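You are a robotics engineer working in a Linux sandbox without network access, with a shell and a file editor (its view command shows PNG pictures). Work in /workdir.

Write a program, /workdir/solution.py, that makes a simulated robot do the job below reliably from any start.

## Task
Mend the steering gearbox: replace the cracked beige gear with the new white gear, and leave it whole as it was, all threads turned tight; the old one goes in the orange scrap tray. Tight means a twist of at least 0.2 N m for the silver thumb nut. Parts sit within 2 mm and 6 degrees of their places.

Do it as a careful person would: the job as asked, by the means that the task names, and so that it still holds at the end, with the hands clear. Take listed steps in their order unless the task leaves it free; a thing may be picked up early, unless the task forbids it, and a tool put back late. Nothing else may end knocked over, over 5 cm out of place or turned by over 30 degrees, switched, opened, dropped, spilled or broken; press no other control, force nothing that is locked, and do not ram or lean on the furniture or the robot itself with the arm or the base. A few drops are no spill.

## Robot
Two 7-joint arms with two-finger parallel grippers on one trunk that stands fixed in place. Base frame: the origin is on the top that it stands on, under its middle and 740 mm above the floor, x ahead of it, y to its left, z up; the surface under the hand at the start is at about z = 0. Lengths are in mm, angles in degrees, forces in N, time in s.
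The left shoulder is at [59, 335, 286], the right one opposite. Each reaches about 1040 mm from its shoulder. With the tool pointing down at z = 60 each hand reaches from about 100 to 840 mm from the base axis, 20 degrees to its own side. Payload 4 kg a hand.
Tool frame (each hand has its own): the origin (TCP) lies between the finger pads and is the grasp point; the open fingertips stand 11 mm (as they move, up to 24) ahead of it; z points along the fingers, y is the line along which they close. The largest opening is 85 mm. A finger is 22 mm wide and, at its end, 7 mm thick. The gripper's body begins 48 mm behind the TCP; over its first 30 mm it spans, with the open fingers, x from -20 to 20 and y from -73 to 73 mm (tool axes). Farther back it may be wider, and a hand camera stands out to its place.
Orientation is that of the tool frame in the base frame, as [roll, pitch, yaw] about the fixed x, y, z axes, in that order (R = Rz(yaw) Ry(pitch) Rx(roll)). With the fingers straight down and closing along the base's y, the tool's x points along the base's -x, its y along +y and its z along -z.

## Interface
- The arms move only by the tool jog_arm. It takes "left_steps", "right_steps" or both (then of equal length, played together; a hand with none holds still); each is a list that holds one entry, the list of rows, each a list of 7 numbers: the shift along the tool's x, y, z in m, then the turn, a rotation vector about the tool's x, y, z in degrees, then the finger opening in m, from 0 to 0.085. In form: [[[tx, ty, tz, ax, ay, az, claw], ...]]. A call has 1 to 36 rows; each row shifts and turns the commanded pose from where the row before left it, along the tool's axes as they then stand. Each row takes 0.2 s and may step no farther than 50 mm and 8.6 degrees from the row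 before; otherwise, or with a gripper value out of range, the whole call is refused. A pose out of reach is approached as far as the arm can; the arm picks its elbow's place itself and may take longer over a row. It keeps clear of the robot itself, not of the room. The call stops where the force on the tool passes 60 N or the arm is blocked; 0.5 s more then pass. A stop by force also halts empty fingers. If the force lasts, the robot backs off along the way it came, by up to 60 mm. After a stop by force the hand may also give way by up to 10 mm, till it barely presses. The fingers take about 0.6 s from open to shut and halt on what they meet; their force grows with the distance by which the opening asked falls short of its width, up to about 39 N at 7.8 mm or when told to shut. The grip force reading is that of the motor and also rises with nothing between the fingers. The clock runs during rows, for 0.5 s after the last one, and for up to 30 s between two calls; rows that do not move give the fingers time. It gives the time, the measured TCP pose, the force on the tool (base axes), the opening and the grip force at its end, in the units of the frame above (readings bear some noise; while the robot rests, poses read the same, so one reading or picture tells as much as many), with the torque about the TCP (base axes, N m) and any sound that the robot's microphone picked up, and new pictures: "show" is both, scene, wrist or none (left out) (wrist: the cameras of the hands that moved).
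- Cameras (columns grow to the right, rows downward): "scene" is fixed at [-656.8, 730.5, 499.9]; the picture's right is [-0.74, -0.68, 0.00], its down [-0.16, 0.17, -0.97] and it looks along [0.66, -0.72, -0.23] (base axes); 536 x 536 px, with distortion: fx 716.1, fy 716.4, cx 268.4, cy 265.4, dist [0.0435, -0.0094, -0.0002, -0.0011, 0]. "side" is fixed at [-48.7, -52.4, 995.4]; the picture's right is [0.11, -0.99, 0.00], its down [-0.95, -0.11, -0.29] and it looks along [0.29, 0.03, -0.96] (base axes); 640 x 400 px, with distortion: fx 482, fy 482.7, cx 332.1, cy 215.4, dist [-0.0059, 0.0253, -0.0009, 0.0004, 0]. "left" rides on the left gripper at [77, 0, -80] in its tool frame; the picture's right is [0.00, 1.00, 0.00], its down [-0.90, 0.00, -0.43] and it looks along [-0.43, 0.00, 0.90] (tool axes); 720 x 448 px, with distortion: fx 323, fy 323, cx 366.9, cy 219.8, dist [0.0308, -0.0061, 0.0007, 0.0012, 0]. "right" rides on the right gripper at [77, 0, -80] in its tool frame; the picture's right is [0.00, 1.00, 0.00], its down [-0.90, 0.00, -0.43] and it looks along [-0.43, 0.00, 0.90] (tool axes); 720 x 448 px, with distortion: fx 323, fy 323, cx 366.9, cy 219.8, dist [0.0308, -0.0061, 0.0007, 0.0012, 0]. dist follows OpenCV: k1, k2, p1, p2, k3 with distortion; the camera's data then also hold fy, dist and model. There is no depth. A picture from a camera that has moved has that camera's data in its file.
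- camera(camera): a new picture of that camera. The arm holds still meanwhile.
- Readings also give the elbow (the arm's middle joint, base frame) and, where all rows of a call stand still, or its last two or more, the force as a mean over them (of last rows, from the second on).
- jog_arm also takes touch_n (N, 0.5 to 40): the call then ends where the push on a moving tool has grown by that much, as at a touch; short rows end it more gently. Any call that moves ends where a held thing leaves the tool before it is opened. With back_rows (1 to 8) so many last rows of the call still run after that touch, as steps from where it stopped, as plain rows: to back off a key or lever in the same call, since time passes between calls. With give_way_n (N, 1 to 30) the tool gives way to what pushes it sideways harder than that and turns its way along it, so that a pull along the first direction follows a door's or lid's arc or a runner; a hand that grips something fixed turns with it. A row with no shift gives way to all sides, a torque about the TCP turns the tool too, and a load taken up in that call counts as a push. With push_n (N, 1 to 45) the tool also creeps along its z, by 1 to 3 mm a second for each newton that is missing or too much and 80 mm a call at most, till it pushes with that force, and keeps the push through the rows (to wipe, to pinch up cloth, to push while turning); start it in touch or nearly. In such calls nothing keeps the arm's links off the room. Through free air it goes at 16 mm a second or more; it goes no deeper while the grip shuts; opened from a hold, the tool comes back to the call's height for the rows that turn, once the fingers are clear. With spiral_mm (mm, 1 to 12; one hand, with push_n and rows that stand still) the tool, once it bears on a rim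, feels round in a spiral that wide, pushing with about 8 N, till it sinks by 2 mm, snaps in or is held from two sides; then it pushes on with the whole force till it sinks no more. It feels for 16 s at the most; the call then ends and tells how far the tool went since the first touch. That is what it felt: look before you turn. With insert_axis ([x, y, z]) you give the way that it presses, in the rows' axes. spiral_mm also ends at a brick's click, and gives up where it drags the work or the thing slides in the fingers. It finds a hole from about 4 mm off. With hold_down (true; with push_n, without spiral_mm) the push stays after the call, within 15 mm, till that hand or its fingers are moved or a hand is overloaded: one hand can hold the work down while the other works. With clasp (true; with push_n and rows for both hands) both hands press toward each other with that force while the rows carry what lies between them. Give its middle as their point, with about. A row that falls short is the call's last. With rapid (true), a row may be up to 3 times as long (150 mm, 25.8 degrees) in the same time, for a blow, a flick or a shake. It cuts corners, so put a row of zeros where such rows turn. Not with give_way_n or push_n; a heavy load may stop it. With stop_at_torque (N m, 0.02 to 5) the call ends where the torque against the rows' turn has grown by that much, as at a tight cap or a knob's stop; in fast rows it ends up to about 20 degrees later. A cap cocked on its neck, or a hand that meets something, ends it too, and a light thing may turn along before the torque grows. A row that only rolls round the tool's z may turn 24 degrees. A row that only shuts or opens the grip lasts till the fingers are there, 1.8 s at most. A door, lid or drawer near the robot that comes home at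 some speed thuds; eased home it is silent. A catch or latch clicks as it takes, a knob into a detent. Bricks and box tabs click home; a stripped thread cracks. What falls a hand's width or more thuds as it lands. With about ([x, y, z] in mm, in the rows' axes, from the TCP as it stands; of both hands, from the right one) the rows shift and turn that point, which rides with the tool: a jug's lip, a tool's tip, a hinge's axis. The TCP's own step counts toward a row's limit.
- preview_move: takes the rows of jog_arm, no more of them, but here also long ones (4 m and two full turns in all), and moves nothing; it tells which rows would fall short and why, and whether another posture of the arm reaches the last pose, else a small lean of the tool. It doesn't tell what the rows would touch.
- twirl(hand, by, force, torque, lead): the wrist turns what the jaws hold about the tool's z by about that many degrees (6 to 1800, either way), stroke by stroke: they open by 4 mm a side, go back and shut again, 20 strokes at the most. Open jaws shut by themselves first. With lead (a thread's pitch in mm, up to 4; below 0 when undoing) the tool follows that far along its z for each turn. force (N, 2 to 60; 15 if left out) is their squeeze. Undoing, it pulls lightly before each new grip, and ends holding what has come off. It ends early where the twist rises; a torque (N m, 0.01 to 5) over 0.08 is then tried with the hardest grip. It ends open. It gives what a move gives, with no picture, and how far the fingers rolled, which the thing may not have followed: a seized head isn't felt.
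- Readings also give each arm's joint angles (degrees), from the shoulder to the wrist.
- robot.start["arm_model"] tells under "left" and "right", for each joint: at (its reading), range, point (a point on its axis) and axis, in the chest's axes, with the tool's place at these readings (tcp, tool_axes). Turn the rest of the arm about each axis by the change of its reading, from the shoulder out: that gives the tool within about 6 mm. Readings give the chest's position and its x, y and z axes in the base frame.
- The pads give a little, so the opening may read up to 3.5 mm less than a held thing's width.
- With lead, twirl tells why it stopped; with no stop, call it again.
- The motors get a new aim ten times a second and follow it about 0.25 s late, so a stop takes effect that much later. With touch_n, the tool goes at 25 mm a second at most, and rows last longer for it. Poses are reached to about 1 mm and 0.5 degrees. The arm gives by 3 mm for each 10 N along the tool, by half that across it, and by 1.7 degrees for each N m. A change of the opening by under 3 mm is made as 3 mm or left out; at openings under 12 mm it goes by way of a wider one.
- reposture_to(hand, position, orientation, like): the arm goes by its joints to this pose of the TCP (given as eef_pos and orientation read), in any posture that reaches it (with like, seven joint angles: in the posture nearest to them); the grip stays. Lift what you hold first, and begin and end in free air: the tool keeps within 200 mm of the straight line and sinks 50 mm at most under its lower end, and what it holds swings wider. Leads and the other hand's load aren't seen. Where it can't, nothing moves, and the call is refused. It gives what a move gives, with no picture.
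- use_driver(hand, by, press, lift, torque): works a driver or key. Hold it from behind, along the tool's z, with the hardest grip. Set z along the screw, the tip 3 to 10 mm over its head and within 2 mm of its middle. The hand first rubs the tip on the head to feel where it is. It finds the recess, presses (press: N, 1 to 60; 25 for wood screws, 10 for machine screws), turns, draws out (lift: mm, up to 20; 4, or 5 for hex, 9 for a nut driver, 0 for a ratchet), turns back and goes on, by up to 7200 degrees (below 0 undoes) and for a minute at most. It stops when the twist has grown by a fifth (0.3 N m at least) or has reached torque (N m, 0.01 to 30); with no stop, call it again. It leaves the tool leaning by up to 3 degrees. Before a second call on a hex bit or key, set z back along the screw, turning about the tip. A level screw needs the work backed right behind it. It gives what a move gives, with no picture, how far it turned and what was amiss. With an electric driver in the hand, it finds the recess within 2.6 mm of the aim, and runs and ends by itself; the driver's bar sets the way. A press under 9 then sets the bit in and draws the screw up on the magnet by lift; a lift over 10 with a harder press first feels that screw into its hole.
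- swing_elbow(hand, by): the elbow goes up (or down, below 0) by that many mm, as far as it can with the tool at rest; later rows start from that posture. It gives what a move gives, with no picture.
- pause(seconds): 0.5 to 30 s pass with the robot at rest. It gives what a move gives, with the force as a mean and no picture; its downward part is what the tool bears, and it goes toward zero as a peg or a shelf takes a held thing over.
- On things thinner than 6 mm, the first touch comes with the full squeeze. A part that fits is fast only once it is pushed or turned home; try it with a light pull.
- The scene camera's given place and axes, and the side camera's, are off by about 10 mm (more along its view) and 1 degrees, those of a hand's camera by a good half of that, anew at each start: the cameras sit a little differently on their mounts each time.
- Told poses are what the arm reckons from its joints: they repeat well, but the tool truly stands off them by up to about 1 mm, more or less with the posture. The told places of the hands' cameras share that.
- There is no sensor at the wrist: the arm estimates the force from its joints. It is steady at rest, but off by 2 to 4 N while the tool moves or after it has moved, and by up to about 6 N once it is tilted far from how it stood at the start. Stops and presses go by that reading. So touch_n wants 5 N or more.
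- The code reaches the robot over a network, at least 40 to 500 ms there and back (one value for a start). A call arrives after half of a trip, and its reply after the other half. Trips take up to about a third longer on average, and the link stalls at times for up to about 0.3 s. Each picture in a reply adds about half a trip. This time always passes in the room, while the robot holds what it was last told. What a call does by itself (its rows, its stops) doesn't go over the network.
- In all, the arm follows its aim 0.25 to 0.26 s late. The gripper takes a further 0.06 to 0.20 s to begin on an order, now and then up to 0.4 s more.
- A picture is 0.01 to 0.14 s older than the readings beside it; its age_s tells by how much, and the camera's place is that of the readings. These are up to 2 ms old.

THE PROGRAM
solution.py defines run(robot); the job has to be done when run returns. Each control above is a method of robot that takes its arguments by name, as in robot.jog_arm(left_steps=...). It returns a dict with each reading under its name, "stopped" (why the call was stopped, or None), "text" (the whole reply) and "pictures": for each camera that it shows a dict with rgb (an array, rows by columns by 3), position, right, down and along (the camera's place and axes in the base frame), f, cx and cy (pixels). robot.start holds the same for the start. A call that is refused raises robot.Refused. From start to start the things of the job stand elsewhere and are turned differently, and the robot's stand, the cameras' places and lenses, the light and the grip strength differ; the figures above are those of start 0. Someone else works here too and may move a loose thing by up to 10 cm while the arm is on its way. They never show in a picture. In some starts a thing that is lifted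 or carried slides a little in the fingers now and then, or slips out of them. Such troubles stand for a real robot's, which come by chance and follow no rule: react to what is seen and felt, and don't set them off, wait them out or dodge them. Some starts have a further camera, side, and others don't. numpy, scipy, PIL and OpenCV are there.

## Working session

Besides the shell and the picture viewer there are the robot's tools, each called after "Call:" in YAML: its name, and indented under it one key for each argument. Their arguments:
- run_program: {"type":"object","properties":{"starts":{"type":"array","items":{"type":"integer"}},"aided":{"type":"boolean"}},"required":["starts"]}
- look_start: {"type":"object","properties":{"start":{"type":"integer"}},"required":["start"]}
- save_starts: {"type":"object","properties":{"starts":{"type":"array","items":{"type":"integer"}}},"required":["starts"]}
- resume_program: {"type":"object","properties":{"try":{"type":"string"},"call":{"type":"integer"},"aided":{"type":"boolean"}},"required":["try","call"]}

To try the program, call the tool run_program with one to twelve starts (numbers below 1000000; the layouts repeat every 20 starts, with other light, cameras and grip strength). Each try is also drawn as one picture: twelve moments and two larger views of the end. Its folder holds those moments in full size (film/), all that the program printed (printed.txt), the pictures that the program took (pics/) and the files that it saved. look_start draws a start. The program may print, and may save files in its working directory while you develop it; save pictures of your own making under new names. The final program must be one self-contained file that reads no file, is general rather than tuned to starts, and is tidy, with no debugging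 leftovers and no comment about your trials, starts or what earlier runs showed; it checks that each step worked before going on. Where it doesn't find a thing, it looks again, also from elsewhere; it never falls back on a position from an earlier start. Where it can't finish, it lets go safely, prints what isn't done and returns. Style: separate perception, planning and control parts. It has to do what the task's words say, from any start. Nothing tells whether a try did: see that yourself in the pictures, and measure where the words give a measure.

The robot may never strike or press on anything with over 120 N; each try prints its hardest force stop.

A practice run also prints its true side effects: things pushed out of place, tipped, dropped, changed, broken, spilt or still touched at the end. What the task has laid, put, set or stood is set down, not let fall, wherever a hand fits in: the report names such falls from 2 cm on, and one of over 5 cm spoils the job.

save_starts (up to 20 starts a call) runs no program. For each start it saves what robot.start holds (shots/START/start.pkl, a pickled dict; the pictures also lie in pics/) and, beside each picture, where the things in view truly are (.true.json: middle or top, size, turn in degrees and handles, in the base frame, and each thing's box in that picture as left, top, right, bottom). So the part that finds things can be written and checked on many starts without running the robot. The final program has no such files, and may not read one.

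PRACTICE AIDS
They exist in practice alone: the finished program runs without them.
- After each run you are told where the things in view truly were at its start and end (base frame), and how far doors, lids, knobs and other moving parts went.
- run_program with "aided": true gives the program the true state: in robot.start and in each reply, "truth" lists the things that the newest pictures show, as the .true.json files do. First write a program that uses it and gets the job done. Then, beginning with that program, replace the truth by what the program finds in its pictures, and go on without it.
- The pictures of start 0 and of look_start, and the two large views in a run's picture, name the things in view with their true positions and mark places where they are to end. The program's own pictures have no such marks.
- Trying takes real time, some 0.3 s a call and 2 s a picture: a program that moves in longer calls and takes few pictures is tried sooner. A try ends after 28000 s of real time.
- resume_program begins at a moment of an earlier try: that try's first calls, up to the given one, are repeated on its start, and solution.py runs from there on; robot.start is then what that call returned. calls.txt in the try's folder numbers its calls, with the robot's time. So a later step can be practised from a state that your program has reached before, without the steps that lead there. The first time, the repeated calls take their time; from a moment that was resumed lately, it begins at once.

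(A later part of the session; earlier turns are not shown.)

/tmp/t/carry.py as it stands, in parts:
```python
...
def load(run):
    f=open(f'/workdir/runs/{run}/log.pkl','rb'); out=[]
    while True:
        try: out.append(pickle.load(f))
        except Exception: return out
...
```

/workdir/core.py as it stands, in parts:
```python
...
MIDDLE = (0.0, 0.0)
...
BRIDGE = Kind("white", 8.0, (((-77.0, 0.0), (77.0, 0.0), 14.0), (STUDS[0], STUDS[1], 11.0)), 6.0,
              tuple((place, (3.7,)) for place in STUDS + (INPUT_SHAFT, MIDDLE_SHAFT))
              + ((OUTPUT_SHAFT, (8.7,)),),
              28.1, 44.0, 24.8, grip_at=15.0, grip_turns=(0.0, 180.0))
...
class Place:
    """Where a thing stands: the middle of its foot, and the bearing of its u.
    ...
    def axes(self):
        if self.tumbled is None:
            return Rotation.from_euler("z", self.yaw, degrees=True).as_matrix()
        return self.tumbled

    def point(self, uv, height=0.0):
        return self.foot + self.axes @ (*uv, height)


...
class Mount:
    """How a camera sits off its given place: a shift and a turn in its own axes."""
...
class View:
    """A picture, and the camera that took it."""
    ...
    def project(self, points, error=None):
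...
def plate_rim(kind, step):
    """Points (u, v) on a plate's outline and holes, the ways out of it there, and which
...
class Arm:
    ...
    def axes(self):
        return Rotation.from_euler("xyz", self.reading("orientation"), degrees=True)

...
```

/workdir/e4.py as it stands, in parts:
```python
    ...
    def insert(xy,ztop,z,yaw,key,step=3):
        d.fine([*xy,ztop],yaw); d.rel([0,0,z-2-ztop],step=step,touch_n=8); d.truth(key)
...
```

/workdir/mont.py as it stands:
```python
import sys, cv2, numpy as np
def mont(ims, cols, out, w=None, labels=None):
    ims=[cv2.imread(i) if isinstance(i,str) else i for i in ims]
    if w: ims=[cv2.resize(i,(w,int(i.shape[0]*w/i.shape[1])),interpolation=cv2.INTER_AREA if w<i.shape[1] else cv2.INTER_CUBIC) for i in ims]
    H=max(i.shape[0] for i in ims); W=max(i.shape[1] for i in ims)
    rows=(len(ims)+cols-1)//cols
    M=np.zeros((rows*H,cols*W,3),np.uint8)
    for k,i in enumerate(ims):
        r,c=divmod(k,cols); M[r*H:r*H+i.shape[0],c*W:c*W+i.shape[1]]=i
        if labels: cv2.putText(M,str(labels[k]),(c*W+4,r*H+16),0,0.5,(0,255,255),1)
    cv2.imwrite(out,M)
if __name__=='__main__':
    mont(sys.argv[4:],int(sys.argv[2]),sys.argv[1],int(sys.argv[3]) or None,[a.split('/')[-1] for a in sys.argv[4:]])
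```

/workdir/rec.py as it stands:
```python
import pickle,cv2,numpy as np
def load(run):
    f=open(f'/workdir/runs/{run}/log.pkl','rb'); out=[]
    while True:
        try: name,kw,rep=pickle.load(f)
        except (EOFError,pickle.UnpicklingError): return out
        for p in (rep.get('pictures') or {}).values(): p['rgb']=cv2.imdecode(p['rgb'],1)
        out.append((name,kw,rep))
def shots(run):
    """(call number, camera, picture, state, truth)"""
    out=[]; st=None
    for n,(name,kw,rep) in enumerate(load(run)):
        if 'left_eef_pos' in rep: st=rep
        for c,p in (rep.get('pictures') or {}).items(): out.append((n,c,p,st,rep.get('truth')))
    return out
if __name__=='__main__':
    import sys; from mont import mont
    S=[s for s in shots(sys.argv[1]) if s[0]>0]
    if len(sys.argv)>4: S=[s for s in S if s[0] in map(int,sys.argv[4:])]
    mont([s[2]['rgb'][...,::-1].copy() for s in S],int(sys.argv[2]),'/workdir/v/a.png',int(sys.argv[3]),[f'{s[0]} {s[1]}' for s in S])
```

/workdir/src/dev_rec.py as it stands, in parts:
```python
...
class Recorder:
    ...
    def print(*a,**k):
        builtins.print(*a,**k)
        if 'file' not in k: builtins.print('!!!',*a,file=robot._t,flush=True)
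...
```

```bash
cd /workdir && sed -n 1,330p src/p4_job.py
```

```text
# ======================================================================================
# The job
# ======================================================================================

TIGHT = 0.25         # N m
TRIES = 6


class Mechanic:
    """Does the job step by step. One hand works at a time, while the other rests."""

    def __init__(self, robot):
        self.link, self.planner = Link(robot), Planner()
        self.arms = {hand: Arm(self.link, hand) for hand in HANDS}
        self.cameras = {hand: HandCamera(self.link, self.arms[hand]) for hand in HANDS}
        self.rests = {hand: ready_pose(hand) for hand in HANDS}
        self.gearbox = {}       # as each hand that can work on it reckons its place
        self.overviews = []
        self.hand = None        # the hand at work
        self.held, self.hold = None, None
        self.nuts = [Part(f"nut {n}", NUT, stud, 100, True) for n, stud in enumerate(STUDS, 1)]
        self.bridge = Part("bridge", BRIDGE, MIDDLE, 92, True)
        self.red = Part("red gear", OUTPUT_GEAR, OUTPUT_SHAFT, 76, True)
        self.blue = Part("blue gear", double_gear("blue"), MIDDLE_SHAFT, 66, True)
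        self.old = Part("cracked gear", double_gear("beige"), INPUT_SHAFT, 56, True)
        self.new = Part("new gear", double_gear("white"), INPUT_SHAFT, 56)
        self.tray = Part("tray", TRAY)
        self.things = [*self.nuts, self.bridge, self.red, self.blue, self.old, self.new, self.tray]

    @property
    def arm(self):
        return self.arms[self.hand]

    def steps(self):
        """The whole job, as (words, method, arguments)."""
        yield "take the starting posture", self.take_posture, ()
        yield "find the gearbox", self.survey, ()
        for thing in (self.new, self.tray):
            yield f"find the {thing.name}", self.find, (thing,)
        yield "lay the new gear within reach", self.lay_ready, (self.new,)
        for part in (*self.nuts, self.bridge, self.red, self.blue):
            yield f"take off the {part.name}", self.remove, (part,)
        yield "put the cracked gear in the tray", self.scrap, ()
        for gear, driver in ((self.new, None), (self.blue, self.new), (self.red, self.blue)):
            yield f"fit the {gear.name}", self.fit_gear, (gear, driver)
        yield "fit the bridge", self.fit_bridge, ()
        for nut in reversed(self.nuts):
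            yield f"screw {nut.name} tight", self.fit_nut, (nut,)
        yield "move the hands clear", self.withdraw, ()

    def persist(self, words, step, arguments):
        """Does a step, starting it anew after trouble; tells whether it is done."""
        for _ in range(TRIES):
            try:
                step(*arguments)
                return True
            except Trouble as trouble:
                print(f"Trying to {words}: {trouble}")
                self.recover()
        return False

    def recover(self):
        """Draws the hand back, empty; what it still holds is set down."""
        for _ in range(3 if self.hand else 0):
            arm = self.arm
            try:
                if self.held and arm.width < 4:
                    self.lose(self.held, self.hold.place_at(arm.pose).foot)
                if not self.held and not arm.opening:
                    arm.grip(max(arm.width + 12, 20))
                if arm.position[2] < 160:
                    arm.draw_back(50)
                if self.held:
                    self.park()
                return
            except Trouble as trouble:
                print(f"Backing off: {trouble}")

    def withdraw(self):
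        """Moves the hands clear; what no free mat was found for is stood on what is below it."""
        if self.held:
            self.arm.lower(at_height(self.arm.pose, 0))
            self.let_go()
            self.arm.draw_back(HOVER)
        self.rest()

    # ---- moving about ----

    def take_posture(self):
        for hand, arm in self.arms.items():
            arm.reposture(ready_pose(hand))
            self.planner.solids[hand] = arm.solids()

    def balls(self, hand):
        return self.hold.balls if self.held and hand == self.hand else hand_balls(self.arms[hand].opening)

    def travel(self, hand, pose, opening=None):
        if self.hand != hand:
            self.rest()
        self.hand = hand
        if opening and opening != self.arm.opening:
            self.arm.grip(opening)
        if self.arm.is_wound_up(pose):
            self.arm.reposture(ready_pose(hand))
        legs = self.planner.route(hand, self.arm.pose, pose, self.balls(hand))
        if not legs:
            raise Trouble(f"the {hand} hand has no free way to {pose[:3].round()}")
        for leg in legs:
            if np.abs(np.subtract(leg[-1], leg[0])).max() > 0.5:
                self.arm.follow(leg)

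    def rest(self):
        if self.hand:
            self.travel(self.hand, self.rests[self.hand])
            self.planner.solids[self.hand] = self.arm.solids()
            self.hand = None

    def switch_cost(self, hand):
        return 0 if hand == self.hand else 12

    # ---- looking ----

    def look(self):
        return self.cameras[self.hand].look()

    def look_at(self, target, z, turn=0.0):
        """A picture of a point by the hand that gets there best, or None."""
        options = []
        for hand in [self.hand] if self.held else self.gearbox:
            heading = self.arms[hand].pose[3] if hand == self.hand else bearing(target - SHOULDER[hand])
            found = self.planner.viewpoint(hand, target, z, self.balls(hand), heading + turn,
                                           0.3 if turn else 0.05)
            if found:
                options.append((found[0] + self.switch_cost(hand), hand, found[1]))
        if not options:
            return None
        self.travel(*min(options, key=lambda option: option[0])[1:])
        return self.look()

    def views_round(self, hand, target, z):
        """Pictures of a point from all round, by one hand."""
        views = []
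        for turn, rise, askance in ((-110, 0, 14), (-55, 45, -14), (0, 0, 14), (55, 45, 14), (110, 0, -14)):
            found = self.planner.viewpoint(hand, target, z + rise, self.balls(hand),
                                           bearing(target - SHOULDER[hand]) + turn, 0.3, askance)
            if found:
                self.travel(hand, found[1])
                views.append(self.look())
        return views

    def look_round(self):
        views = []
        for hand in HANDS:
            for pose in lookouts(hand):
                self.travel(hand, pose, WIDE_OPEN)
                views.append(self.look())
        self.overviews += views
        return views

    def map_unknown(self):
        known = [solid for name, solids in self.planner.solids.items()
                 for solid in solids if name not in ("unknown", *HANDS)]
        self.planner.solids["unknown"] = [Relief(heights_over_mat(self.overviews), known)]

    def survey(self):
        """Finds the gearbox, and calibrates each hand's camera on it."""
        score, rough = max(map(match_gearbox, self.look_round()), key=lambda found: found[0])
        if score < 0.5:
            raise Trouble("no gearbox is in sight")
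        rough.foot[2] = 0
        self.planner.solids.update(gearbox=gearbox_solids(rough), rail=rail_solids(rough.foot[0] + BENCH_DEPTH))
        self.map_unknown()
        self.rests = {hand: rest_pose(hand, rough.foot) for hand in HANDS}
        for hand in HANDS:
            self.travel(hand, self.rests[hand])
        for hand in sorted(HANDS, key=lambda hand: -np.linalg.norm(rough.foot - SHOULDER[hand])):
            views = self.views_round(hand, rough.point(MIDDLE, NUT_TOP), 215)
            place = calibrate(views, rough) if views else None
            if place:
                self.gearbox[hand] = rough = place
                self.planner.solids["gearbox"] = gearbox_solids(place)
                self.overviews += views
        if not self.gearbox:
            raise Trouble("the pictures do not settle where the gearbox stands")
        for pose in back_lookouts(rough):
            hand = max(self.gearbox, key=lambda h: min(reach_margin(h, pose), 30) - self.switch_cost(h))
            if self.planner.route(hand, self.arms[hand].pose, pose, self.balls(hand)):
                self.travel(hand, pose)
                self.overviews.append(self.look())
        self.map_unknown()

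    def put(self, thing, place):
        """Notes where a thing stands outside the gearbox, or that it stands nowhere."""
        thing.place, thing.lost = place, False
        self.planner.solids[thing.name] = [Shape(thing.kind, place)] if place else []

    def lose(self, part, point):
        """Notes that a part must be looked for, from below this point on."""
        self.put(part, Place(point * (1, 1, 0)))
        part.lost, part.seated, self.held = True, False, None

    def sight(self, view, thing, near):
        """Tells whether a picture shows the thing near a point, and notes its place if so."""
        others = [o.place for o in self.things if o is not thing and o.kind is thing.kind and o.place]
        place = view and recognise(view, thing.kind, near, 130, others)
        if place:
            self.put(thing, place)
        return bool(place)

    def sight_tumbled(self, part, near):
        """Tells whether pictures from all round show a plate near a point, however it lies,
        and notes its place if so."""
        hand = min(self.gearbox, key=lambda h: np.linalg.norm(near - SHOULDER[h]) + 25 * self.switch_cost(h))
        views = self.views_round(hand, near + (0, 0, 50), 250)
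        others = (part.name, "tray", "unknown", *HANDS)
        score, place = locate_plate(views, part.kind, near, self.gearbox[hand],
                                    lambda points: self.planner.distance(points, others))
        self.link.robot.note('tumbled', len(views), round(score, 2), place and (place.point(MIDDLE, 4).round(1), place.axes.round(2).tolist()))
        if score > PLAINLY_SEEN:
            self.put(part, place)
        return score > PLAINLY_SEEN

    def find(self, thing):
        """Looks for a thing where it was last, or where overviews show its like; then it
        looks round anew. Gives the picture that shows it on the mat."""
        def spots():
            yield from [thing.place.foot * (1, 1, 0)] if thing.place else likely_spots(self.overviews, thing.kind)[:3]
            if not self.held:
                yield from likely_spots(self.look_round(), thing.kind)[:5]

        for spot in spots():
            if thing.kind is BRIDGE and self.sight_tumbled(thing, spot):
                return None
            for z, turn in ((190, 0), (260, 100), (190, 160)):
                view = self.look_at(spot, z + 2 * thing.kind.radius - 56, turn)
                if self.sight(view, thing, spot):
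                    self.map_unknown()
                    return view
        raise Trouble(f"the {thing.name} is not to be seen")

    # ---- picking up and setting down ----

    def close_on(self, width, tolerance=1.5):
        self.arm.grip(0)
        if abs(self.arm.width - width) > tolerance:
            raise Trouble(f"the fingers shut to {self.arm.width} mm, not {width}")

    def descend(self, grasp, depth):
        """Brings the open fingers down round a part, feeling their way over that depth."""
        self.arm.settle(grasp.before(depth + 4))
        if self.arm.lower(grasp.pose) and np.linalg.norm(self.arm.position - grasp.pose[:3]) > 2:
            raise Trouble("the fingers met something on their way down")
        self.arm.settle(grasp.pose)

    def take_hold(self, grasp, kind):
        self.descend(grasp, kind.height + FINGERTIP - kind.grip_height)
        self.close_on(grasp.width)

    def lift(self, part, place, grasp):
        """Lifts the gripped part from its place."""
        start = np.append(self.arm.pose[:4], grasp.pose[4:])
        self.held, self.hold = part, Hold.of(part.kind, place, start, grasp.opening)
        self.hold.foot[1] = 0
        self.put(part, None)
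        self.arm.follow([start, backed_off(start, 40, grasp.slant)], 6)
        part.seated = False
        self.arm.move(grasp.before(hover_over(place.foot)))
        self.slide_in_grip()

    def slide_in_grip(self):
        """How far the held part is seen from where it was gripped."""
        kind, pose = self.held.kind, self.arm.pose
        if self.arm.width < kind.width / 2:
            raise Trouble(f"the {self.held.name} has left the fingers")
        expected = self.hold.place_at(pose)
        score, seen = measure_part(self.look(), kind, expected, 6)
        self.link.robot.note('in hand', self.held.name, round(score, 2), turned((seen.foot - expected.foot)[:2], -pose[3]).round(2), round(seen.yaw - expected.yaw, 2))
        return np.hypot(*(seen.foot - expected.foot)[:2]) if score > 0.25 else 0.0

    def within_reach(self, grasps):
        """Those of the grasps that their hand has a way to, with the cost of changing hands."""
        return [replace(grasp, cost=grasp.cost + self.switch_cost(grasp.hand)) for grasp in grasps
                if grasp and self.planner.route(grasp.hand, self.arms[grasp.hand].pose, grasp.before(HOVER),
                                                hand_balls(grasp.opening))]

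    def choose_grasp(self, part, hands):
        """An upright grasp by one of these hands, or else a leaning one by any; or None."""
        options = []
        for takers, leans, detour in ((hands, [0], 0), (self.gearbox, LEANS, 40)):
            if part.place.tumbled is None and all(cost > detour for cost, _ in options):
                grasps = (self.planner.grasp(hand, part, part.place, leans, self.arms[hand].pose[3])
                          for hand in takers)
                options += [(grasp.cost + detour, grasp) for grasp in self.within_reach(grasps)]
        return min(options, key=lambda option: option[0], default=(0, None))[1]

    def pick_up(self, part, hands):
        """Picks a part up from where it lies, following it if it has been moved."""
        for _ in range(TRIES):
            if part.lost:
                self.find(part)
            planned = self.choose_grasp(part, hands)
            if not planned:
                return self.salvage(part)
            self.travel(planned.hand, planned.before(HOVER), planned.opening)
            if not self.sight(self.look(), part, part.place.foot):
                self.find(part)
                continue
            grasp = planned.refitted(part.kind, part.place)
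            self.link.robot.note('pick', part.name, planned.pose.round(1), planned.slant, round(planned.cost), (grasp.pose - planned.pose).round(1))
            if np.abs(grasp.pose - planned.pose).max() < 4:
                self.take_hold(grasp, part.kind)
                return self.lift(part, part.place, grasp)
        raise Trouble(f"the {part.name} does not stay where it is seen")

    def salvage(self, part):
        """Pinches a plate that no ordinary grasp gets at, and lifts it straight up."""
        part.lost, takers = True, () if part.kind.is_round else self.gearbox
        grasps = self.within_reach(self.planner.pinch(hand, part) for hand in takers)
        if not grasps:
            raise Trouble(f"no hand can get at the {part.name}")
        grasp = min(grasps, key=lambda grasp: grasp.cost)
        self.link.robot.note('pinch', grasp.hand, grasp.pose.round(1), grasp.width, round(grasp.cost))
        with self.planner.attempt(grasp.pose):
            self.travel(grasp.hand, grasp.before(HOVER), grasp.opening)
            self.descend(grasp, 40)
            self.close_on(grasp.width, 3)
            pose = self.arm.pose
            if self.arm.move(pose + (STUD_TOP + 20) * UP, 5, touch_n=18):
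                self.arm.lower(pose)
                raise Trouble(f"the {part.name} is caught on something")
```

```bash
cd /workdir && sed -n 330,630p src/p4_job.py; cat src/dev_drop.py src/dev_rec.py src/dev_resume.py
```

```text
                raise Trouble(f"the {part.name} is caught on something")
        hold = Hold.of(part.kind, part.place, pose, grasp.opening)
        self.held, self.hold = part, replace(hold, sure=False).laid_flat()
        self.put(part, None)

    def fetch(self, part, hands):
        """Gets a part upright into one of the hands, by way of free mat if need be."""
        if not hands:
            raise Trouble(f"no hand reaches where the {part.name} is to go")
        for _ in range(TRIES):
            if not self.held:
                self.pick_up(part, hands)
            if self.hand in hands and self.hold.is_plain:
                return
            self.park(hands)
        raise Trouble(f"the {part.name} cannot be gripped upright")

    def lay_ready(self, part):
        """Moves a part to free mat, unless a hand that can fit it gets an upright grip on it."""
        hands = self.seat_hands(part)
        grasp = self.choose_grasp(part, hands)
        if not grasp or grasp.hand not in hands or grasp.pose[4]:
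            self.pick_up(part, hands)
            self.park(hands)

    def let_go(self):
        """Opens the fingers; gives the place where the part is left."""
        place = self.hold.place_at(self.arm.pose)
        self.arm.grip(self.hold.opening)
        self.held = None
        return place

    def set_down(self, pose, floor):
        """Lowers the held part until it stands."""
        part, slack = self.held, 9 if self.hold.sure else 60
        self.travel(self.hand, backed_off(pose, HOVER))
        self.arm.move(backed_off(pose, slack + 3), 20)
        if not self.arm.lower(backed_off(pose, -slack)):
            raise Trouble(f"nothing bears the {part.name}")
        if self.arm.position[2] > pose[2] + slack:
            raise Trouble(f"something is in the way of the {part.name}")
        place = self.let_go()
        self.put(part, Place(np.append(place.foot[:2], floor), place.yaw))
        part.lost = True
        self.arm.draw_back(HOVER)

    def park(self, takers=()):
        """Stands the held part on free mat, where one of the takers can pick it up."""
        part = self.held
        taker = self.hand if self.hand in takers else next(iter(takers), None)
        pose = self.planner.parking(self.hand, self.hold, self.arm.pose, taker)
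        if pose is None:
            raise Trouble(f"there is no room for the {part.name}")
        with self.planner.attempt(pose):
            self.set_down(pose, 0)
        if not self.sight(self.look(), part, part.place.foot):
            self.find(part)

    # ---- taking the gearbox apart ----

    def remove(self, part):
        if part.seated:
            self.unscrew(part) if part.kind is NUT else self.lift_off(part)
        if part.lost:
            self.find(part)
        if not self.held and part.place.tumbled is not None:
            self.salvage(part)
        if self.held:
            self.park()

    def seat_grasps(self, part):
        """Grasps of a part on its seat, by the hands that are at ease there."""
        grasps = [self.planner.grasp(hand, part, part.seat(gearbox), [0], self.arms[hand].pose[3],
                                     ["gearbox"], gearbox.yaw) for hand, gearbox in self.gearbox.items()]
        grasps = sorted(filter(None, grasps), key=lambda grasp: grasp.cost)
        if not grasps:
            raise Trouble(f"no hand can get at the seat of the {part.name}")
        return [grasp for grasp in grasps if grasp.cost < max(18, grasps[0].cost + 5)]

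    def seat_hands(self, part):
        return [grasp.hand for grasp in self.seat_grasps(part)]

    def lift_off(self, part, preferred=HANDS):
        """Lifts a gear or the bridge off its seat."""
        grasp = min(self.seat_grasps(part),
                    key=lambda g: g.cost + self.switch_cost(g.hand) + 60 * (g.hand not in preferred))
        gearbox = self.gearbox[grasp.hand]
        self.travel(grasp.hand, grasp.before(LOW_HOVER), part.kind.opening)
        if part.kind.teeth:
            self.confirm_seated(part)
            part.first_yaw = part.seat_yaw
            grasp = grasp.refitted(part.kind, part.seat(gearbox))
            self.travel(grasp.hand, grasp.before(LOW_HOVER), part.kind.opening)
        self.take_hold(grasp, part.kind)
        self.planner.solids["gearbox"] = gearbox_solids(gearbox, closed=False)
        self.lift(part, part.seat(gearbox), grasp)

    def scrap(self):
        """Takes the cracked gear out and stands it in the tray."""
        old, tray = self.old, self.tray
        anywhere = Place(np.zeros(3))
        hold = Hold.of(old.kind, anywhere, grip_poses(old.kind, anywhere, [0], 0)[0], old.kind.opening)
        hands = [hand for hand in self.gearbox if self.planner.into_tray(hand, hold, tray.place, 0) is not None]
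        if old.seated:
            self.lift_off(old, hands)
        if self.held or not self.is_scrapped():
            self.fetch(old, hands)
            self.find(tray)
            pose = self.planner.into_tray(self.hand, self.hold, tray.place, self.arm.pose[3])
            if pose is None:
                raise Trouble("the tray is out of reach")
            self.set_down(pose, TRAY_FLOOR)
            if not self.is_scrapped():
                raise Trouble("the cracked gear is not in the tray")
        self.new.first_yaw = old.first_yaw

    def is_scrapped(self):
        view = self.find(self.old)
        return lies_in_tray(view, self.old.kind, self.old.place)

    # ---- nuts ----

    def over_nut(self, nut, heading):
        seat = nut.seat(self.gearbox[nut.hand])
        return upright(seat.point(MIDDLE, NUT.grip_height - min(nut.rise, 0)), heading)

    def sweep(self, nut, hand):
        return self.planner.sweep(hand, nut.seat(self.gearbox[hand]).point(MIDDLE, NUT.grip_height))

    def regrip(self, nut, heading):
        """Lets go of the nut, turns back to the heading and grips it again."""
        arm = self.arm
        arm.play([arm.grip_row(NUT.opening), *arm.roll_rows(arm.pose[3] - heading)])
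        arm.settle(self.over_nut(nut, heading), 1.0)
        self.close_on(NUT.width)

    def grip_nut(self, nut, heading):
        grasp = Grasp(nut.hand, self.over_nut(nut, heading), NUT.opening, NUT.width)
        self.travel(nut.hand, grasp.before(LOW_HOVER), NUT.opening)
        self.take_hold(grasp, NUT)

    def turn_nut(self, nut, heading, step=24.0, **options):
        """Turns the gripped nut along its thread to the heading; tells why it stopped early."""
        start = self.arm.pose[3]
        stopped = self.arm.play(self.arm.roll_rows(start - heading, step, THREAD_PITCH), **options)
        nut.rise += (self.arm.pose[3] - start) / 360 * THREAD_PITCH
        return stopped

    def thread_holds(self):
        """Pulls lightly on the gripped nut, and tells whether it stays."""
        pose = self.arm.pose
        self.arm.move(backed_off(pose, 3.5), 1.2)
        self.link.robot.note('pull', round(self.arm.position[2] - pose[2], 1))
        return self.arm.position[2] - pose[2] < 1.6

    def unscrew(self, nut):
        """Turns a nut off its stud and lifts it."""
        sweeps = {hand: sweep for hand in self.gearbox if (sweep := self.sweep(nut, hand))}
        if not sweeps:
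            raise Trouble(f"no hand can turn {nut.name}")
        nut.hand = max(sweeps, key=lambda hand: np.ptp(sweeps[hand]) - 4 * self.switch_cost(hand))
        first, last = sweeps[nut.hand]
        self.grip_nut(nut, first)
        goal = (THREAD_TURNS + 0.15) * THREAD_PITCH
        while goal < (THREAD_TURNS + 4) * THREAD_PITCH:
            self.turn_nut(nut, min(last, first + 5 + max(0, goal - nut.rise) * 360 / THREAD_PITCH))
            if nut.rise >= goal:
                grasp = Grasp(nut.hand, upright(self.arm.position, self.arm.pose[3]), NUT.opening, NUT.width)
                if not self.thread_holds():
                    nut.rise = THREAD_TURNS * THREAD_PITCH
                    return self.lift(nut, Place(self.arm.position - (0, 0, NUT.grip_height)), grasp)
                goal += THREAD_PITCH / 2
            self.regrip(nut, first)
        raise Trouble(f"{nut.name} does not come off")

    def start_nut(self, nut):
        """Sets a nut on the tip of its stud."""
        nut.rise = THREAD_TURNS * THREAD_PITCH
        self.fetch(nut, [nut.hand])
        pose = self.over_nut(nut, self.sweep(nut, nut.hand)[1])
        pose = self.hold.poses_for(pose[:3] - (0, 0, NUT.grip_height), pose[3])[0]
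        self.slide_on(nut, pose, STUD_TOP, 2.5, (0, 0, 0))
        nut.seated, self.held = True, None

    def fit_nut(self, nut):
        """Screws a nut down until it is tight."""
        if not nut.seated:
            self.start_nut(nut)
        first, last = self.sweep(nut, nut.hand)
        if self.arm.opening:
            self.grip_nut(nut, last)
        for _ in range(4):
            nut.rise = min(nut.rise, THREAD_TURNS * THREAD_PITCH)
            self.turn_nut(nut, first, push_n=5)
            caught = self.thread_holds()
            self.regrip(nut, last)
            if caught:
                break
            nut.rise = THREAD_TURNS * THREAD_PITCH
        else:
            raise Trouble(f"{nut.name} does not catch the thread")
        while nut.rise > -2 * THREAD_PITCH:
            stopped = self.turn_nut(nut, first, stop_at_torque=0.3)
            self.regrip(nut, last)
            if nut.rise < (THREAD_PITCH if stopped else 0):
                self.turn_nut(nut, last - 35, 3)
                self.arm.grip(NUT.opening)
                tight = self.arm.withstands(TIGHT)
                self.link.robot.note('tight', nut.rise, tight)
                if tight:
                    nut.rise = 0.0
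                    self.arm.grip(NUT.opening)
                    self.arm.draw_back(LOW_HOVER)
                    self.confirm_seated(nut)
                    return
                self.regrip(nut, last)
        raise Trouble(f"{nut.name} does not get tight")

    # ---- building the gearbox up ----

    def slide_on(self, part, pose, pin_top, tolerance, twists):
        """Lowers the held part over its pins to the pose. Where it stops short, it feels
        for the hole, or tries the next twist."""
        arm = self.arm
        foot = self.hold.place_at(pose).foot
        self.travel(self.hand, backed_off(pose, hover_over(foot)))
        if self.slide_in_grip() > 2.5:
            raise Trouble(f"the {part.name} has slid in the fingers")
        clear = pin_top - foot[2]
        arm.settle(backed_off(pose, clear + 5), 0.3)
        for twist, next_twist in zip(twists, (*twists[1:], 0)):
            arm.lower(backed_off(pose + twist * TWIST, -4))
            high = arm.position[2] - pose[2]
            self.link.robot.note('slide', part.name, twist, round(high, 1))
            if high > max(clear - 8, tolerance):
                arm.feel_for_hole(3)
                if arm.position[2] - pose[2] < high - 1.5:
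                    pose[:2] = arm.position[:2]
                high = arm.position[2] - pose[2]
                self.link.robot.note('spiral', round(high, 1))
            if high < tolerance:
                return
            arm.move(backed_off(pose + twist * TWIST, high + 3), 3)
            arm.settle(backed_off(pose + next_twist * TWIST, high + 3), 0.3)
        raise Trouble(f"the {part.name} stops {high:.0f} mm short of its seat")

    def seat_pose(self, part):
        self.fetch(part, self.seat_hands(part))
        pose = self.planner.onto_seat(self.hand, part, self.hold, self.gearbox[self.hand], self.arm.pose[3])
        if pose is None:
            raise Trouble(f"the {part.name} is gripped the wrong way round")
        return pose

    def fit_gear(self, gear, driver):
        """Slides a gear on its shaft, turned so that it meshes with the one that drives it."""
        if not gear.seated:
            drive = wrap(driver.seat_yaw - driver.first_yaw, 360 / PINION_TEETH) if driver else 0.0
            gear.seat_yaw = gear.first_yaw - drive * PINION_TEETH / WHEEL_TEETH
            third = 120 / WHEEL_TEETH
            self.slide_on(gear, self.seat_pose(gear), SHAFT_TOP, 2.0, (0, third, -third, 0, third, -third))
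            gear.seated, gear.seat_yaw = True, self.let_go().yaw - self.gearbox[self.hand].yaw
            self.arm.draw_back(LOW_HOVER)
        self.confirm_seated(gear)

    def fit_bridge(self):
        bridge = self.bridge
        if not bridge.seated:
            self.slide_on(bridge, self.seat_pose(bridge), STUD_TOP, 1.5, (0, 0.6, -0.6, 1.2, -1.2))
            self.let_go()
            bridge.seated = True
            self.arm.draw_back(LOW_HOVER)
        self.confirm_seated(bridge)
        self.planner.solids["gearbox"] = gearbox_solids(self.gearbox[self.hand])

    def confirm_seated(self, part):
        """Looks at a part's seat, also from elsewhere, and notes how a gear is turned there.
        A part that is not seen there counts as lost."""
        for turn in (0, 90, 180):
            top = part.seat(self.gearbox[self.hand]).point(MIDDLE, part.kind.height)
            view = self.look_at(top, 200, turn) if turn else self.look()
            gearbox = self.gearbox[self.hand]
            place = view and check_seat(view, part.kind, part.seat(gearbox))
            self.link.robot.note('seated', part.name, place, part.seat(gearbox))
            if place:
                part.seated, part.seat_yaw = True, place.yaw - gearbox.yaw
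                return
        self.lose(part, top)
        raise Trouble(f"the {part.name} is not to be seen on its seat")


def run(robot):
    mechanic = Mechanic(robot)
    steps = list(mechanic.steps())
    for number, (words, step, arguments) in enumerate(steps):
        if not mechanic.persist(words, step, arguments):
            mechanic.persist(*steps[-1])
            print("Not done: " + "; ".join(words for words, _, _ in steps[number:-1]))
            return
    print("The gearbox is mended.")


# ---- development only: drops the bridge on purpose, to practise the recovery ----
import os as _os
DROPS=5
def drop_cycle(self, n, rng):
    b=self.bridge; note=self.link.robot.note
    def drop():
        pose=self.seat_pose(b); pose=backed_off(pose,LOW_HOVER+rng.choice([0,0,15]))
        self.travel(self.hand,pose)
        for _ in range(100):
            way=rng.uniform(0,360); d=rng.uniform(5,120); turn=rng.uniform(-.5,.5)*d
            step=np.array([*turned((1,0),way),0,turn/d,0,0]); path=np.array([pose+step*s for s in (d/2,d,d+40)])
            if reach_margin(self.hand,path).min()>0 and self.planner.clearance(self.hand,path,self.hold.balls).min()>12: break
        a=self.arm; rows=[a.row_to(p) for p in stepped([pose,path[1]],25,7.5)]; a.opening=40; rows+=[a.row_to(p) for p in stepped(path[1:],25,7.5)]
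        self.held=None; self.lose(b,self.hold.place_at(path[2]).foot)
        note('DROP',n,round(way),round(d),round(turn)); a.play(rows)
    drop()
def _steps(self,old=Mechanic.steps):
    rng=np.random.default_rng(int(abs(np.sum(self.link.robot.start['left_eef_pos']))*10+SEED))
    for st in old(self):
        yield st
        if st[0]=='take off the bridge':
            for n in range(DROPS):
                yield f'drop {n}',lambda n=n:self.bridge.lost or drop_cycle(self,n,rng),()
                yield f'recover {n}',self.remove,(self.bridge,)
SEED=0
Mechanic.steps=_steps
_st=Mechanic.sight_tumbled
def _sight_tumbled(self,part,near):
    vr=self.views_round; got=[]
    self.views_round=lambda *a:got.extend(vr(*a)) or got
    try: r=_st(self,part,near)
    finally: del self.views_round
    tr=[t for t in self.link.robot._truth if 'bridge' in t['name']]
    self.link.robot.note('truth',[(t['centre'],t['yaw'],t['tilt']) for t in tr])
    _pickle.dump(dict(views=[(dict(v.picture,rgb=cv2.imencode('.png',v.picture['rgb'])[1]),v.mount.error,v.given_place) for v in got],near=near,gearbox=(self.gearbox[self.hand].foot,self.gearbox[self.hand].yaw),
        truth=self.link.robot._truth,others=[(t.name,t.place.foot,t.place.yaw) for t in self.things if t.place and t is not part]),open(f'case{self.link.robot._n}.pkl','wb'))
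    return r
Mechanic.sight_tumbled=_sight_tumbled


# ---- development only: records every call -------------------------------------------
import pickle as _pickle, time as _time, traceback as _traceback
class Recorder:
    def __init__(s, robot):
        s._r=robot; s.Refused=robot.Refused; s.start=robot.start; s._f=open('log.pkl','wb'); s._n=0; s._truth=[]; s._t=open('trace.txt','w')
        s._save('start',{},robot.start)
    def _save(s,name,kw,rep):
        rep=dict(rep)
        if rep.get('truth'): s._truth=list({t['name']:t for t in s._truth+rep['truth']}.values())
        if rep.get('pictures'):
            rep['pictures']={c:{**p,'rgb':cv2.imencode('.png',p['rgb'])[1]} for c,p in rep['pictures'].items()}
        _pickle.dump((name,kw,rep),s._f); s._f.flush()
        if name=='jog_arm':
            h='left' if 'left_steps' in kw else 'right'; l=rep; o=l[h+'_orientation']
            opt={k:v for k,v in kw.items() if not k.endswith('steps')}
            print(f"#{s._n} {l['t']:.0f} {h[0]} n{len(kw[h+'_steps'][0])} {opt or ''} p{l[h+'_eef_pos']} o{[round(o[0]%360-180,1),o[1],o[2]]} F{l[h+'_ft_force']} Tz{l[h+'_wrist_torque'][2]} w{l[h+'_gripper_width']} q{np.round(l[h+'_joint angles']).astype(int).tolist()} {(l['stopped'] or '')[:110]} {l.get('sound') or ''}".replace(', ',','),file=s._t,flush=True)
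        elif name!='pause': print(f"#{s._n} {name} {kw} {rep.get('stopped') or ''}",file=s._t,flush=True)
    def note(s,*a): print('   ',*a,file=s._t,flush=True)
    def __getattr__(s,name):
        def f(**kw):
            rep=getattr(s._r,name)(**kw); s._n+=1; s._save(name,kw,rep); return rep
        return f
_run=run
def run(robot):
    robot=Recorder(robot)
    global print
    import builtins
    def print(*a,**k):
        builtins.print(*a,**k)
        if 'file' not in k: builtins.print('!!!',*a,file=robot._t,flush=True)
    try: _run(robot)
    except Exception: print(_traceback.format_exc()[-900:])


def _run(robot):
    d=_pickle.load(open('/workdir/state.pkl','rb')); m=Mechanic(robot)
    for h,(e,o) in d['mounts'].items(): m.cameras[h].mount.error=e; m.cameras[h].offsets=o
    m.gearbox={h:Place(*p) for h,p in d['gearbox'].items()}; m.hand=d['hand']; box=m.gearbox[m.hand]
    m.overviews=[View(p,m.cameras[h].mount,p['position']-g) for p,h,g in d['views']]
    for t in m.things:
        p,t.seated,t.hand,t.rise=d['things'][t.name]; m.put(t,p and Place(*p))
    m.planner.solids['gearbox']=gearbox_solids(box,False); m.map_unknown(); m.rests={h:rest_pose(h,box.foot) for h in HANDS}
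    for h in HANDS: m.planner.solids[h]=m.arms[h].solids()
    m.arm.opening=0; pose=m.arm.pose; pose[4:]=0; seat=m.bridge.seat(box); seat.foot[2]=pose[2]-24.8
    m.held,m.hold=m.bridge,Hold.of(BRIDGE,seat,pose,44)
    m.planner.solids['rail']=rail_solids(box.foot[0]+BENCH_DEPTH)
    for p in back_lookouts(box):
        m.travel(m.hand,p); m.overviews.append(m.look())
    m.map_unknown()
    for st in m.steps():
        if st[0].split()[0] in('drop','recover'):
            if not m.persist(*st): print('FAILED',st[0]); break
```

```bash
cd /workdir && cat /tmp/t/t4.py; cat /tmp/t/ed.py; cat /tmp/t/replay.py; python3 - <<'E'
import pickle
d=pickle.load(open('runs/013_start4/case16.pkl','rb'))
print(d['near'],d['gearbox'],d['others'])
for t in d['truth']: print(t)
E
grep -n "tumbled\|truth\|DROP\|pinch\|!!!" runs/013_start4/trace.txt | cut -c1-250
```

```text
import sys,time,pickle; sys.path.insert(0,'/workdir')
from core import *
from mont import mont
def draw(views,kind,place,out=None):
    uv=plate_rim(kind,3)[0]; ims=[]
    for v in views:
        im=v.rgb[...,::-1].astype(np.uint8).copy(); c=v.project(place.foot).astype(int); im=cv2.resize(im,None,fx=2,fy=2)
        for h,col in ((0,(255,0,255)),(kind.height,(0,255,255))):
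            for p in v.project(place.foot+np.insert(uv,2,h,axis=1)@place.axes.T): cv2.circle(im,(int(2*p[0]+1),int(2*p[1]+1)),1,col,-1)
        im=np.pad(im,((260,260),(260,260),(0,0))); x,y=np.clip(2*c,0,(1440,896)); ims.append(im[y:y+520,x:x+520])
    if out: mont(ims,min(5,len(ims)),out,340)
    return ims
if __name__=='__main__':
    V,foot,yaw=pickle.load(open('v2.pkl','rb'))
    P=Planner(); P.solids={'g':gearbox_solids(Place(foot,yaw),False),'s':stand_solids()}
    for sel in ([0,1,2],[0,1,2,3,4,5],[3,4,5],[1,3,5,7],[0,2,3,4,5]):
        W=[V[i] for i in sel]; t=time.time()
        s,p=locate_plate(W,BRIDGE,np.array([280,230,0.]),Place(foot,yaw),P.distance); print(sel,round(s,2),p.point(MIDDLE,4).round(1),round(p.yaw),np.degrees(np.arccos(abs(p.axes[2,2]))).round(),round(time.time()-t,1))
    draw(W,BRIDGE,p,'/workdir/v/a.png')
class F:
    def __init__(s,p): s.p='/workdir/src/'+p; s.s=open(s.p).read()
    def sub(s,a,b,new):
        assert s.s.count(a)==1,(s.s.count(a),a)
        i=s.s.index(a); j=s.s.index(b,i); s.s=s.s[:i]+new+s.s[j:]
    def rep(s,a,b,n=1):
        assert s.s.count(a)==n,(s.s.count(a),a)
        s.s=s.s.replace(a,b)
    def save(s): open(s.p,'w').write(s.s)
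"""replays a recorded run through the present program as long as its calls agree"""
import sys; sys.path.insert(0,'/workdir')
import rec, numpy as np
class Done(Exception): pass
class Refused(Exception): pass
class Replay:
    Refused=Refused
    def __init__(s,run,upto=None):
        s.L=rec.load(run); s.start=s.L[0][2]; s.n=0; s.upto=upto or len(s.L)-1
    def note(s,*a): pass
    def __getattr__(s,name):
        def f(**kw):
            if s.n>=s.upto: raise Done
            s.n+=1; nm,k,rep=s.L[s.n]
            assert nm==name,(s.n,nm,name)
            return rep
        return f
def state(run,upto=None,mod=None):
    """the Mechanic of the run's own program, after that many calls"""
    import importlib.util
    spec=importlib.util.spec_from_file_location('sol',f'/workdir/runs/{run}/solution.py'); M=importlib.util.module_from_spec(spec); sys.modules['sol']=M; spec.loader.exec_module(M)
    r=Replay(run,upto); got=[]; init=M.Mechanic.__init__
    def cap(self,rb): got.append(self); init(self,rb)
    M.Mechanic.__init__=cap; r._truth=[]; r._n=0
    import os; os.makedirs('/tmp/t/junk',exist_ok=True); cwd=os.getcwd(); os.chdir('/tmp/t/junk')
    try: M._run(r)
    except Done: pass
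    finally: os.chdir(cwd)
    return M,got[0],r
[ 377.31755057 -328.25047467    0.        ] (array([ 299.81247508, -314.75476976,    0.        ]), np.float64(89.9399295667781)) [('nut 1', array([ 439.30680122, -539.0586557 ,    0.        ]), np.float64(0.0)), ('nut 2', array([160.29986331, -99.92907637,   0.        ]), np.float64(0.0)), ('nut 3', array([ 439.15272693, -619.45387235,    0.        ]), np.float64(0.0)), ('new gear', array([ 184.80196983, -171.89510509,    0.        ]), np.float64(-177.97658865935375)), ('tray', array([ 300.0747533 , -593.30541149,    0.        ]), np.float64(88.0))]
{'name': 'new white gear', 'centre': [185.0, -172.0, 10.0], 'size': [56.0, 56.0, 20.0], 'yaw': -178.0, 'tilt': 0, 'foot_top_z': [0.0, 20.0]}
{'name': 'blue middle gear', 'centre': [300.0, -317.0, 76.0], 'size': [56.0, 56.0, 20.0], 'yaw': -90.0, 'tilt': 0, 'foot_top_z': [66.0, 86.0]}
{'name': 'red output gear', 'centre': [300.0, -354.0, 93.0], 'size': [56.0, 56.0, 34.0], 'yaw': -90.0, 'tilt': 0, 'foot_top_z': [76.0, 110.0]}
{'name': 'silver bridge plate', 'centre': [416.0, -283.0, 23.0], 'size': [182.0, 86.0, 8.0], 'yaw': -95.0, 'tilt': 131, 'foot_top_z': [-24.0, 70.0]}
{'name': 'silver thumb nut', 'centre': [439.0, -620.0, 8.0], 'size': [25.0, 25.0, 16.0], 'yaw': -14.0, 'tilt': 0, 'foot_top_z': [0.0, 16.0]}
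{'name': 'cracked beige gear', 'centre': [300.0, -279.0, 66.0], 'size': [56.0, 56.0, 20.0], 'yaw': -90.0, 'tilt': 0, 'foot_top_z': [56.0, 76.0]}
{'name': 'scrap', 'top': [300.0, -590.0, 4.0], 'size': [134.0, 104.0], 'yaw': -90.0}
{'name': 'motor pinion', 'centre': [300.0, -242.0, 61.0], 'moves': 'turns', 'axis': [0.0, 0.0, 1.0], 'pivot': [300.0, -242.0, 54.0], 'now': 0.0, 'shut_open': [0.0, 360.0]}
{'name': 'gearbox leaflet', 'centre': [516.0, -208.0, 133.0], 'size': [420.0, 193.0, 265.0], 'yaw': -84.0, 'tilt': 0, 'foot_top_z': [0.0, 265.0]}
{'name': 'orange scrap tray', 'centre': [300.0, -590.0, 15.0], 'size': [140.0, 110.0, 30.0], 'yaw': -90.0, 'tilt': 0, 'foot_top_z': [0.0, 30.0]}
7:    DROP 0 350 36 4
19:    tumbled 5 0.44 (array([ 428.7, -314.4,   28.4]), [[0.0, 0.08, -1.0], [0.98, 0.18, 0.02], [0.18, -0.98, -0.08]])
20:    truth [([416.0, -283.0, 23.0], -95.0, 131)]
21:    pinch right [ 420.9 -249.9  102.3   -2.4   11.8   10.8] 22.0 15
28:!!! Trying to recover 0: the fingers shut to 0.0 mm, not 22.0
41:    tumbled 5 0.48 (array([ 430.6, -316.9,   28.6]), [[-0.01, 0.0, -1.0], [0.98, 0.19, -0.01], [0.19, -0.98, -0.0]])
42:    truth [([416.0, -283.0, 23.0], -95.0, 131)]
43:    pinch right [ 423.4 -254.1  110.6   -1.8   11.8   11. ] 22.0 57
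56:!!! Trying to recover 0: the fingers shut to 0.0 mm, not 22.0
69:    tumbled 5 0.47 (array([ 435.4, -295. ,   30.2]), [[0.1, -0.16, -0.98], [0.97, 0.23, 0.07], [0.21, -0.96, 0.18]])
70:    truth [([416.0, -283.0, 23.0], -95.0, 131)]
71:    pinch right [ 436.6 -233.2  109.6  -11.5   23.4   13.3] 22.0 81
78:!!! Trying to recover 0: the fingers shut to 0.0 mm, not 22.0
91:    tumbled 5 0.48 (array([ 436.9, -293.6,   27.8]), [[0.07, -0.2, -0.98], [0.98, 0.19, 0.03], [0.18, -0.96, 0.21]])
92:    truth [([416.0, -283.0, 23.0], -95.0, 131)]
93:!!! Trying to recover 0: no hand can get at the bridge
104:    tumbled 5 0.49 (array([ 434.2, -291.9,   34.9]), [[0.08, 0.15, 0.99], [0.97, -0.25, -0.04], [0.24, 0.96, -0.17]])
105:    truth [([416.0, -283.0, 23.0], -95.0, 131)]
106:    pinch right [ 433.3 -232.7  116.4  -10.8   23.2   15.3] 22.0 105
116:!!! Trying to recover 0: the fingers shut to 0.0 mm, not 22.0
129:    tumbled 5 0.49 (array([ 437.3, -296. ,   28.3]), [[0.08, -0.13, -0.99], [0.98, 0.19, 0.06], [0.18, -0.97, 0.14]])
130:    truth [([416.0, -283.0, 23.0], -95.0, 131)]
131:    pinch right [ 436.  -231.9  106.5   -9.6   23.6   11.6] 22.0 151
141:!!! Trying to recover 0: the fingers shut to 0.0 mm, not 22.0
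144:!!! FAILED recover 0
```

```bash
cd /workdir && cat > /tmp/t/cases.py <<'E'
import sys,time,pickle,glob; sys.path.insert(0,'/workdir')
from core import *
from mont import mont
def load(path):
    d=pickle.load(open(path,'rb')); V=[]
    for p,e,g in d['views']:
        m=Mount(); m.error=e; p=dict(p,rgb=cv2.imdecode(p['rgb'],1)); V.append(View(p,m,np.array(p['position'])-g))
    d['V']=V; d['box']=Place(*d['gearbox']); d['br']=[t for t in d['truth'] if 'bridge' in t['name']][0]
    return d
def draw(views,kind,places,out=None,centre=None,cols=3,w=520):
    uv=plate_rim(kind,3)[0]; ims=[]
    for v in views:
        im=v.rgb[...,::-1].astype(np.uint8).copy(); c=v.project(places[0].point(MIDDLE) if centre is None else np.array(centre,float)).astype(int); im=cv2.resize(im,None,fx=2,fy=2,interpolation=cv2.INTER_CUBIC)
        for place,cs in zip(places,(((255,0,255),(0,255,255)),((255,0,0),(0,0,255)))):
          for h,col in zip((0,kind.height),cs):
            for p in v.project(place.foot+np.insert(uv,2,h,axis=1)@place.axes.T): cv2.circle(im,(int(2*p[0]+1),int(2*p[1]+1)),1,col,-1)
        im=np.pad(im,((260,260),(260,260),(0,0))); x,y=np.clip(2*c,0,(1440,896)); ims.append(im[y:y+520,x:x+520])
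    if out: mont(ims,min(cols,len(ims)),out,w)
    return ims
E
cd /tmp/t && python3 - <<'E'
from cases import *
d=load('/workdir/runs/013_start4/case16.pkl')
draw(d['V'],BRIDGE,[],'/workdir/v/a.png',centre=d['br']['centre'])
E
```

```text
(no output)
```

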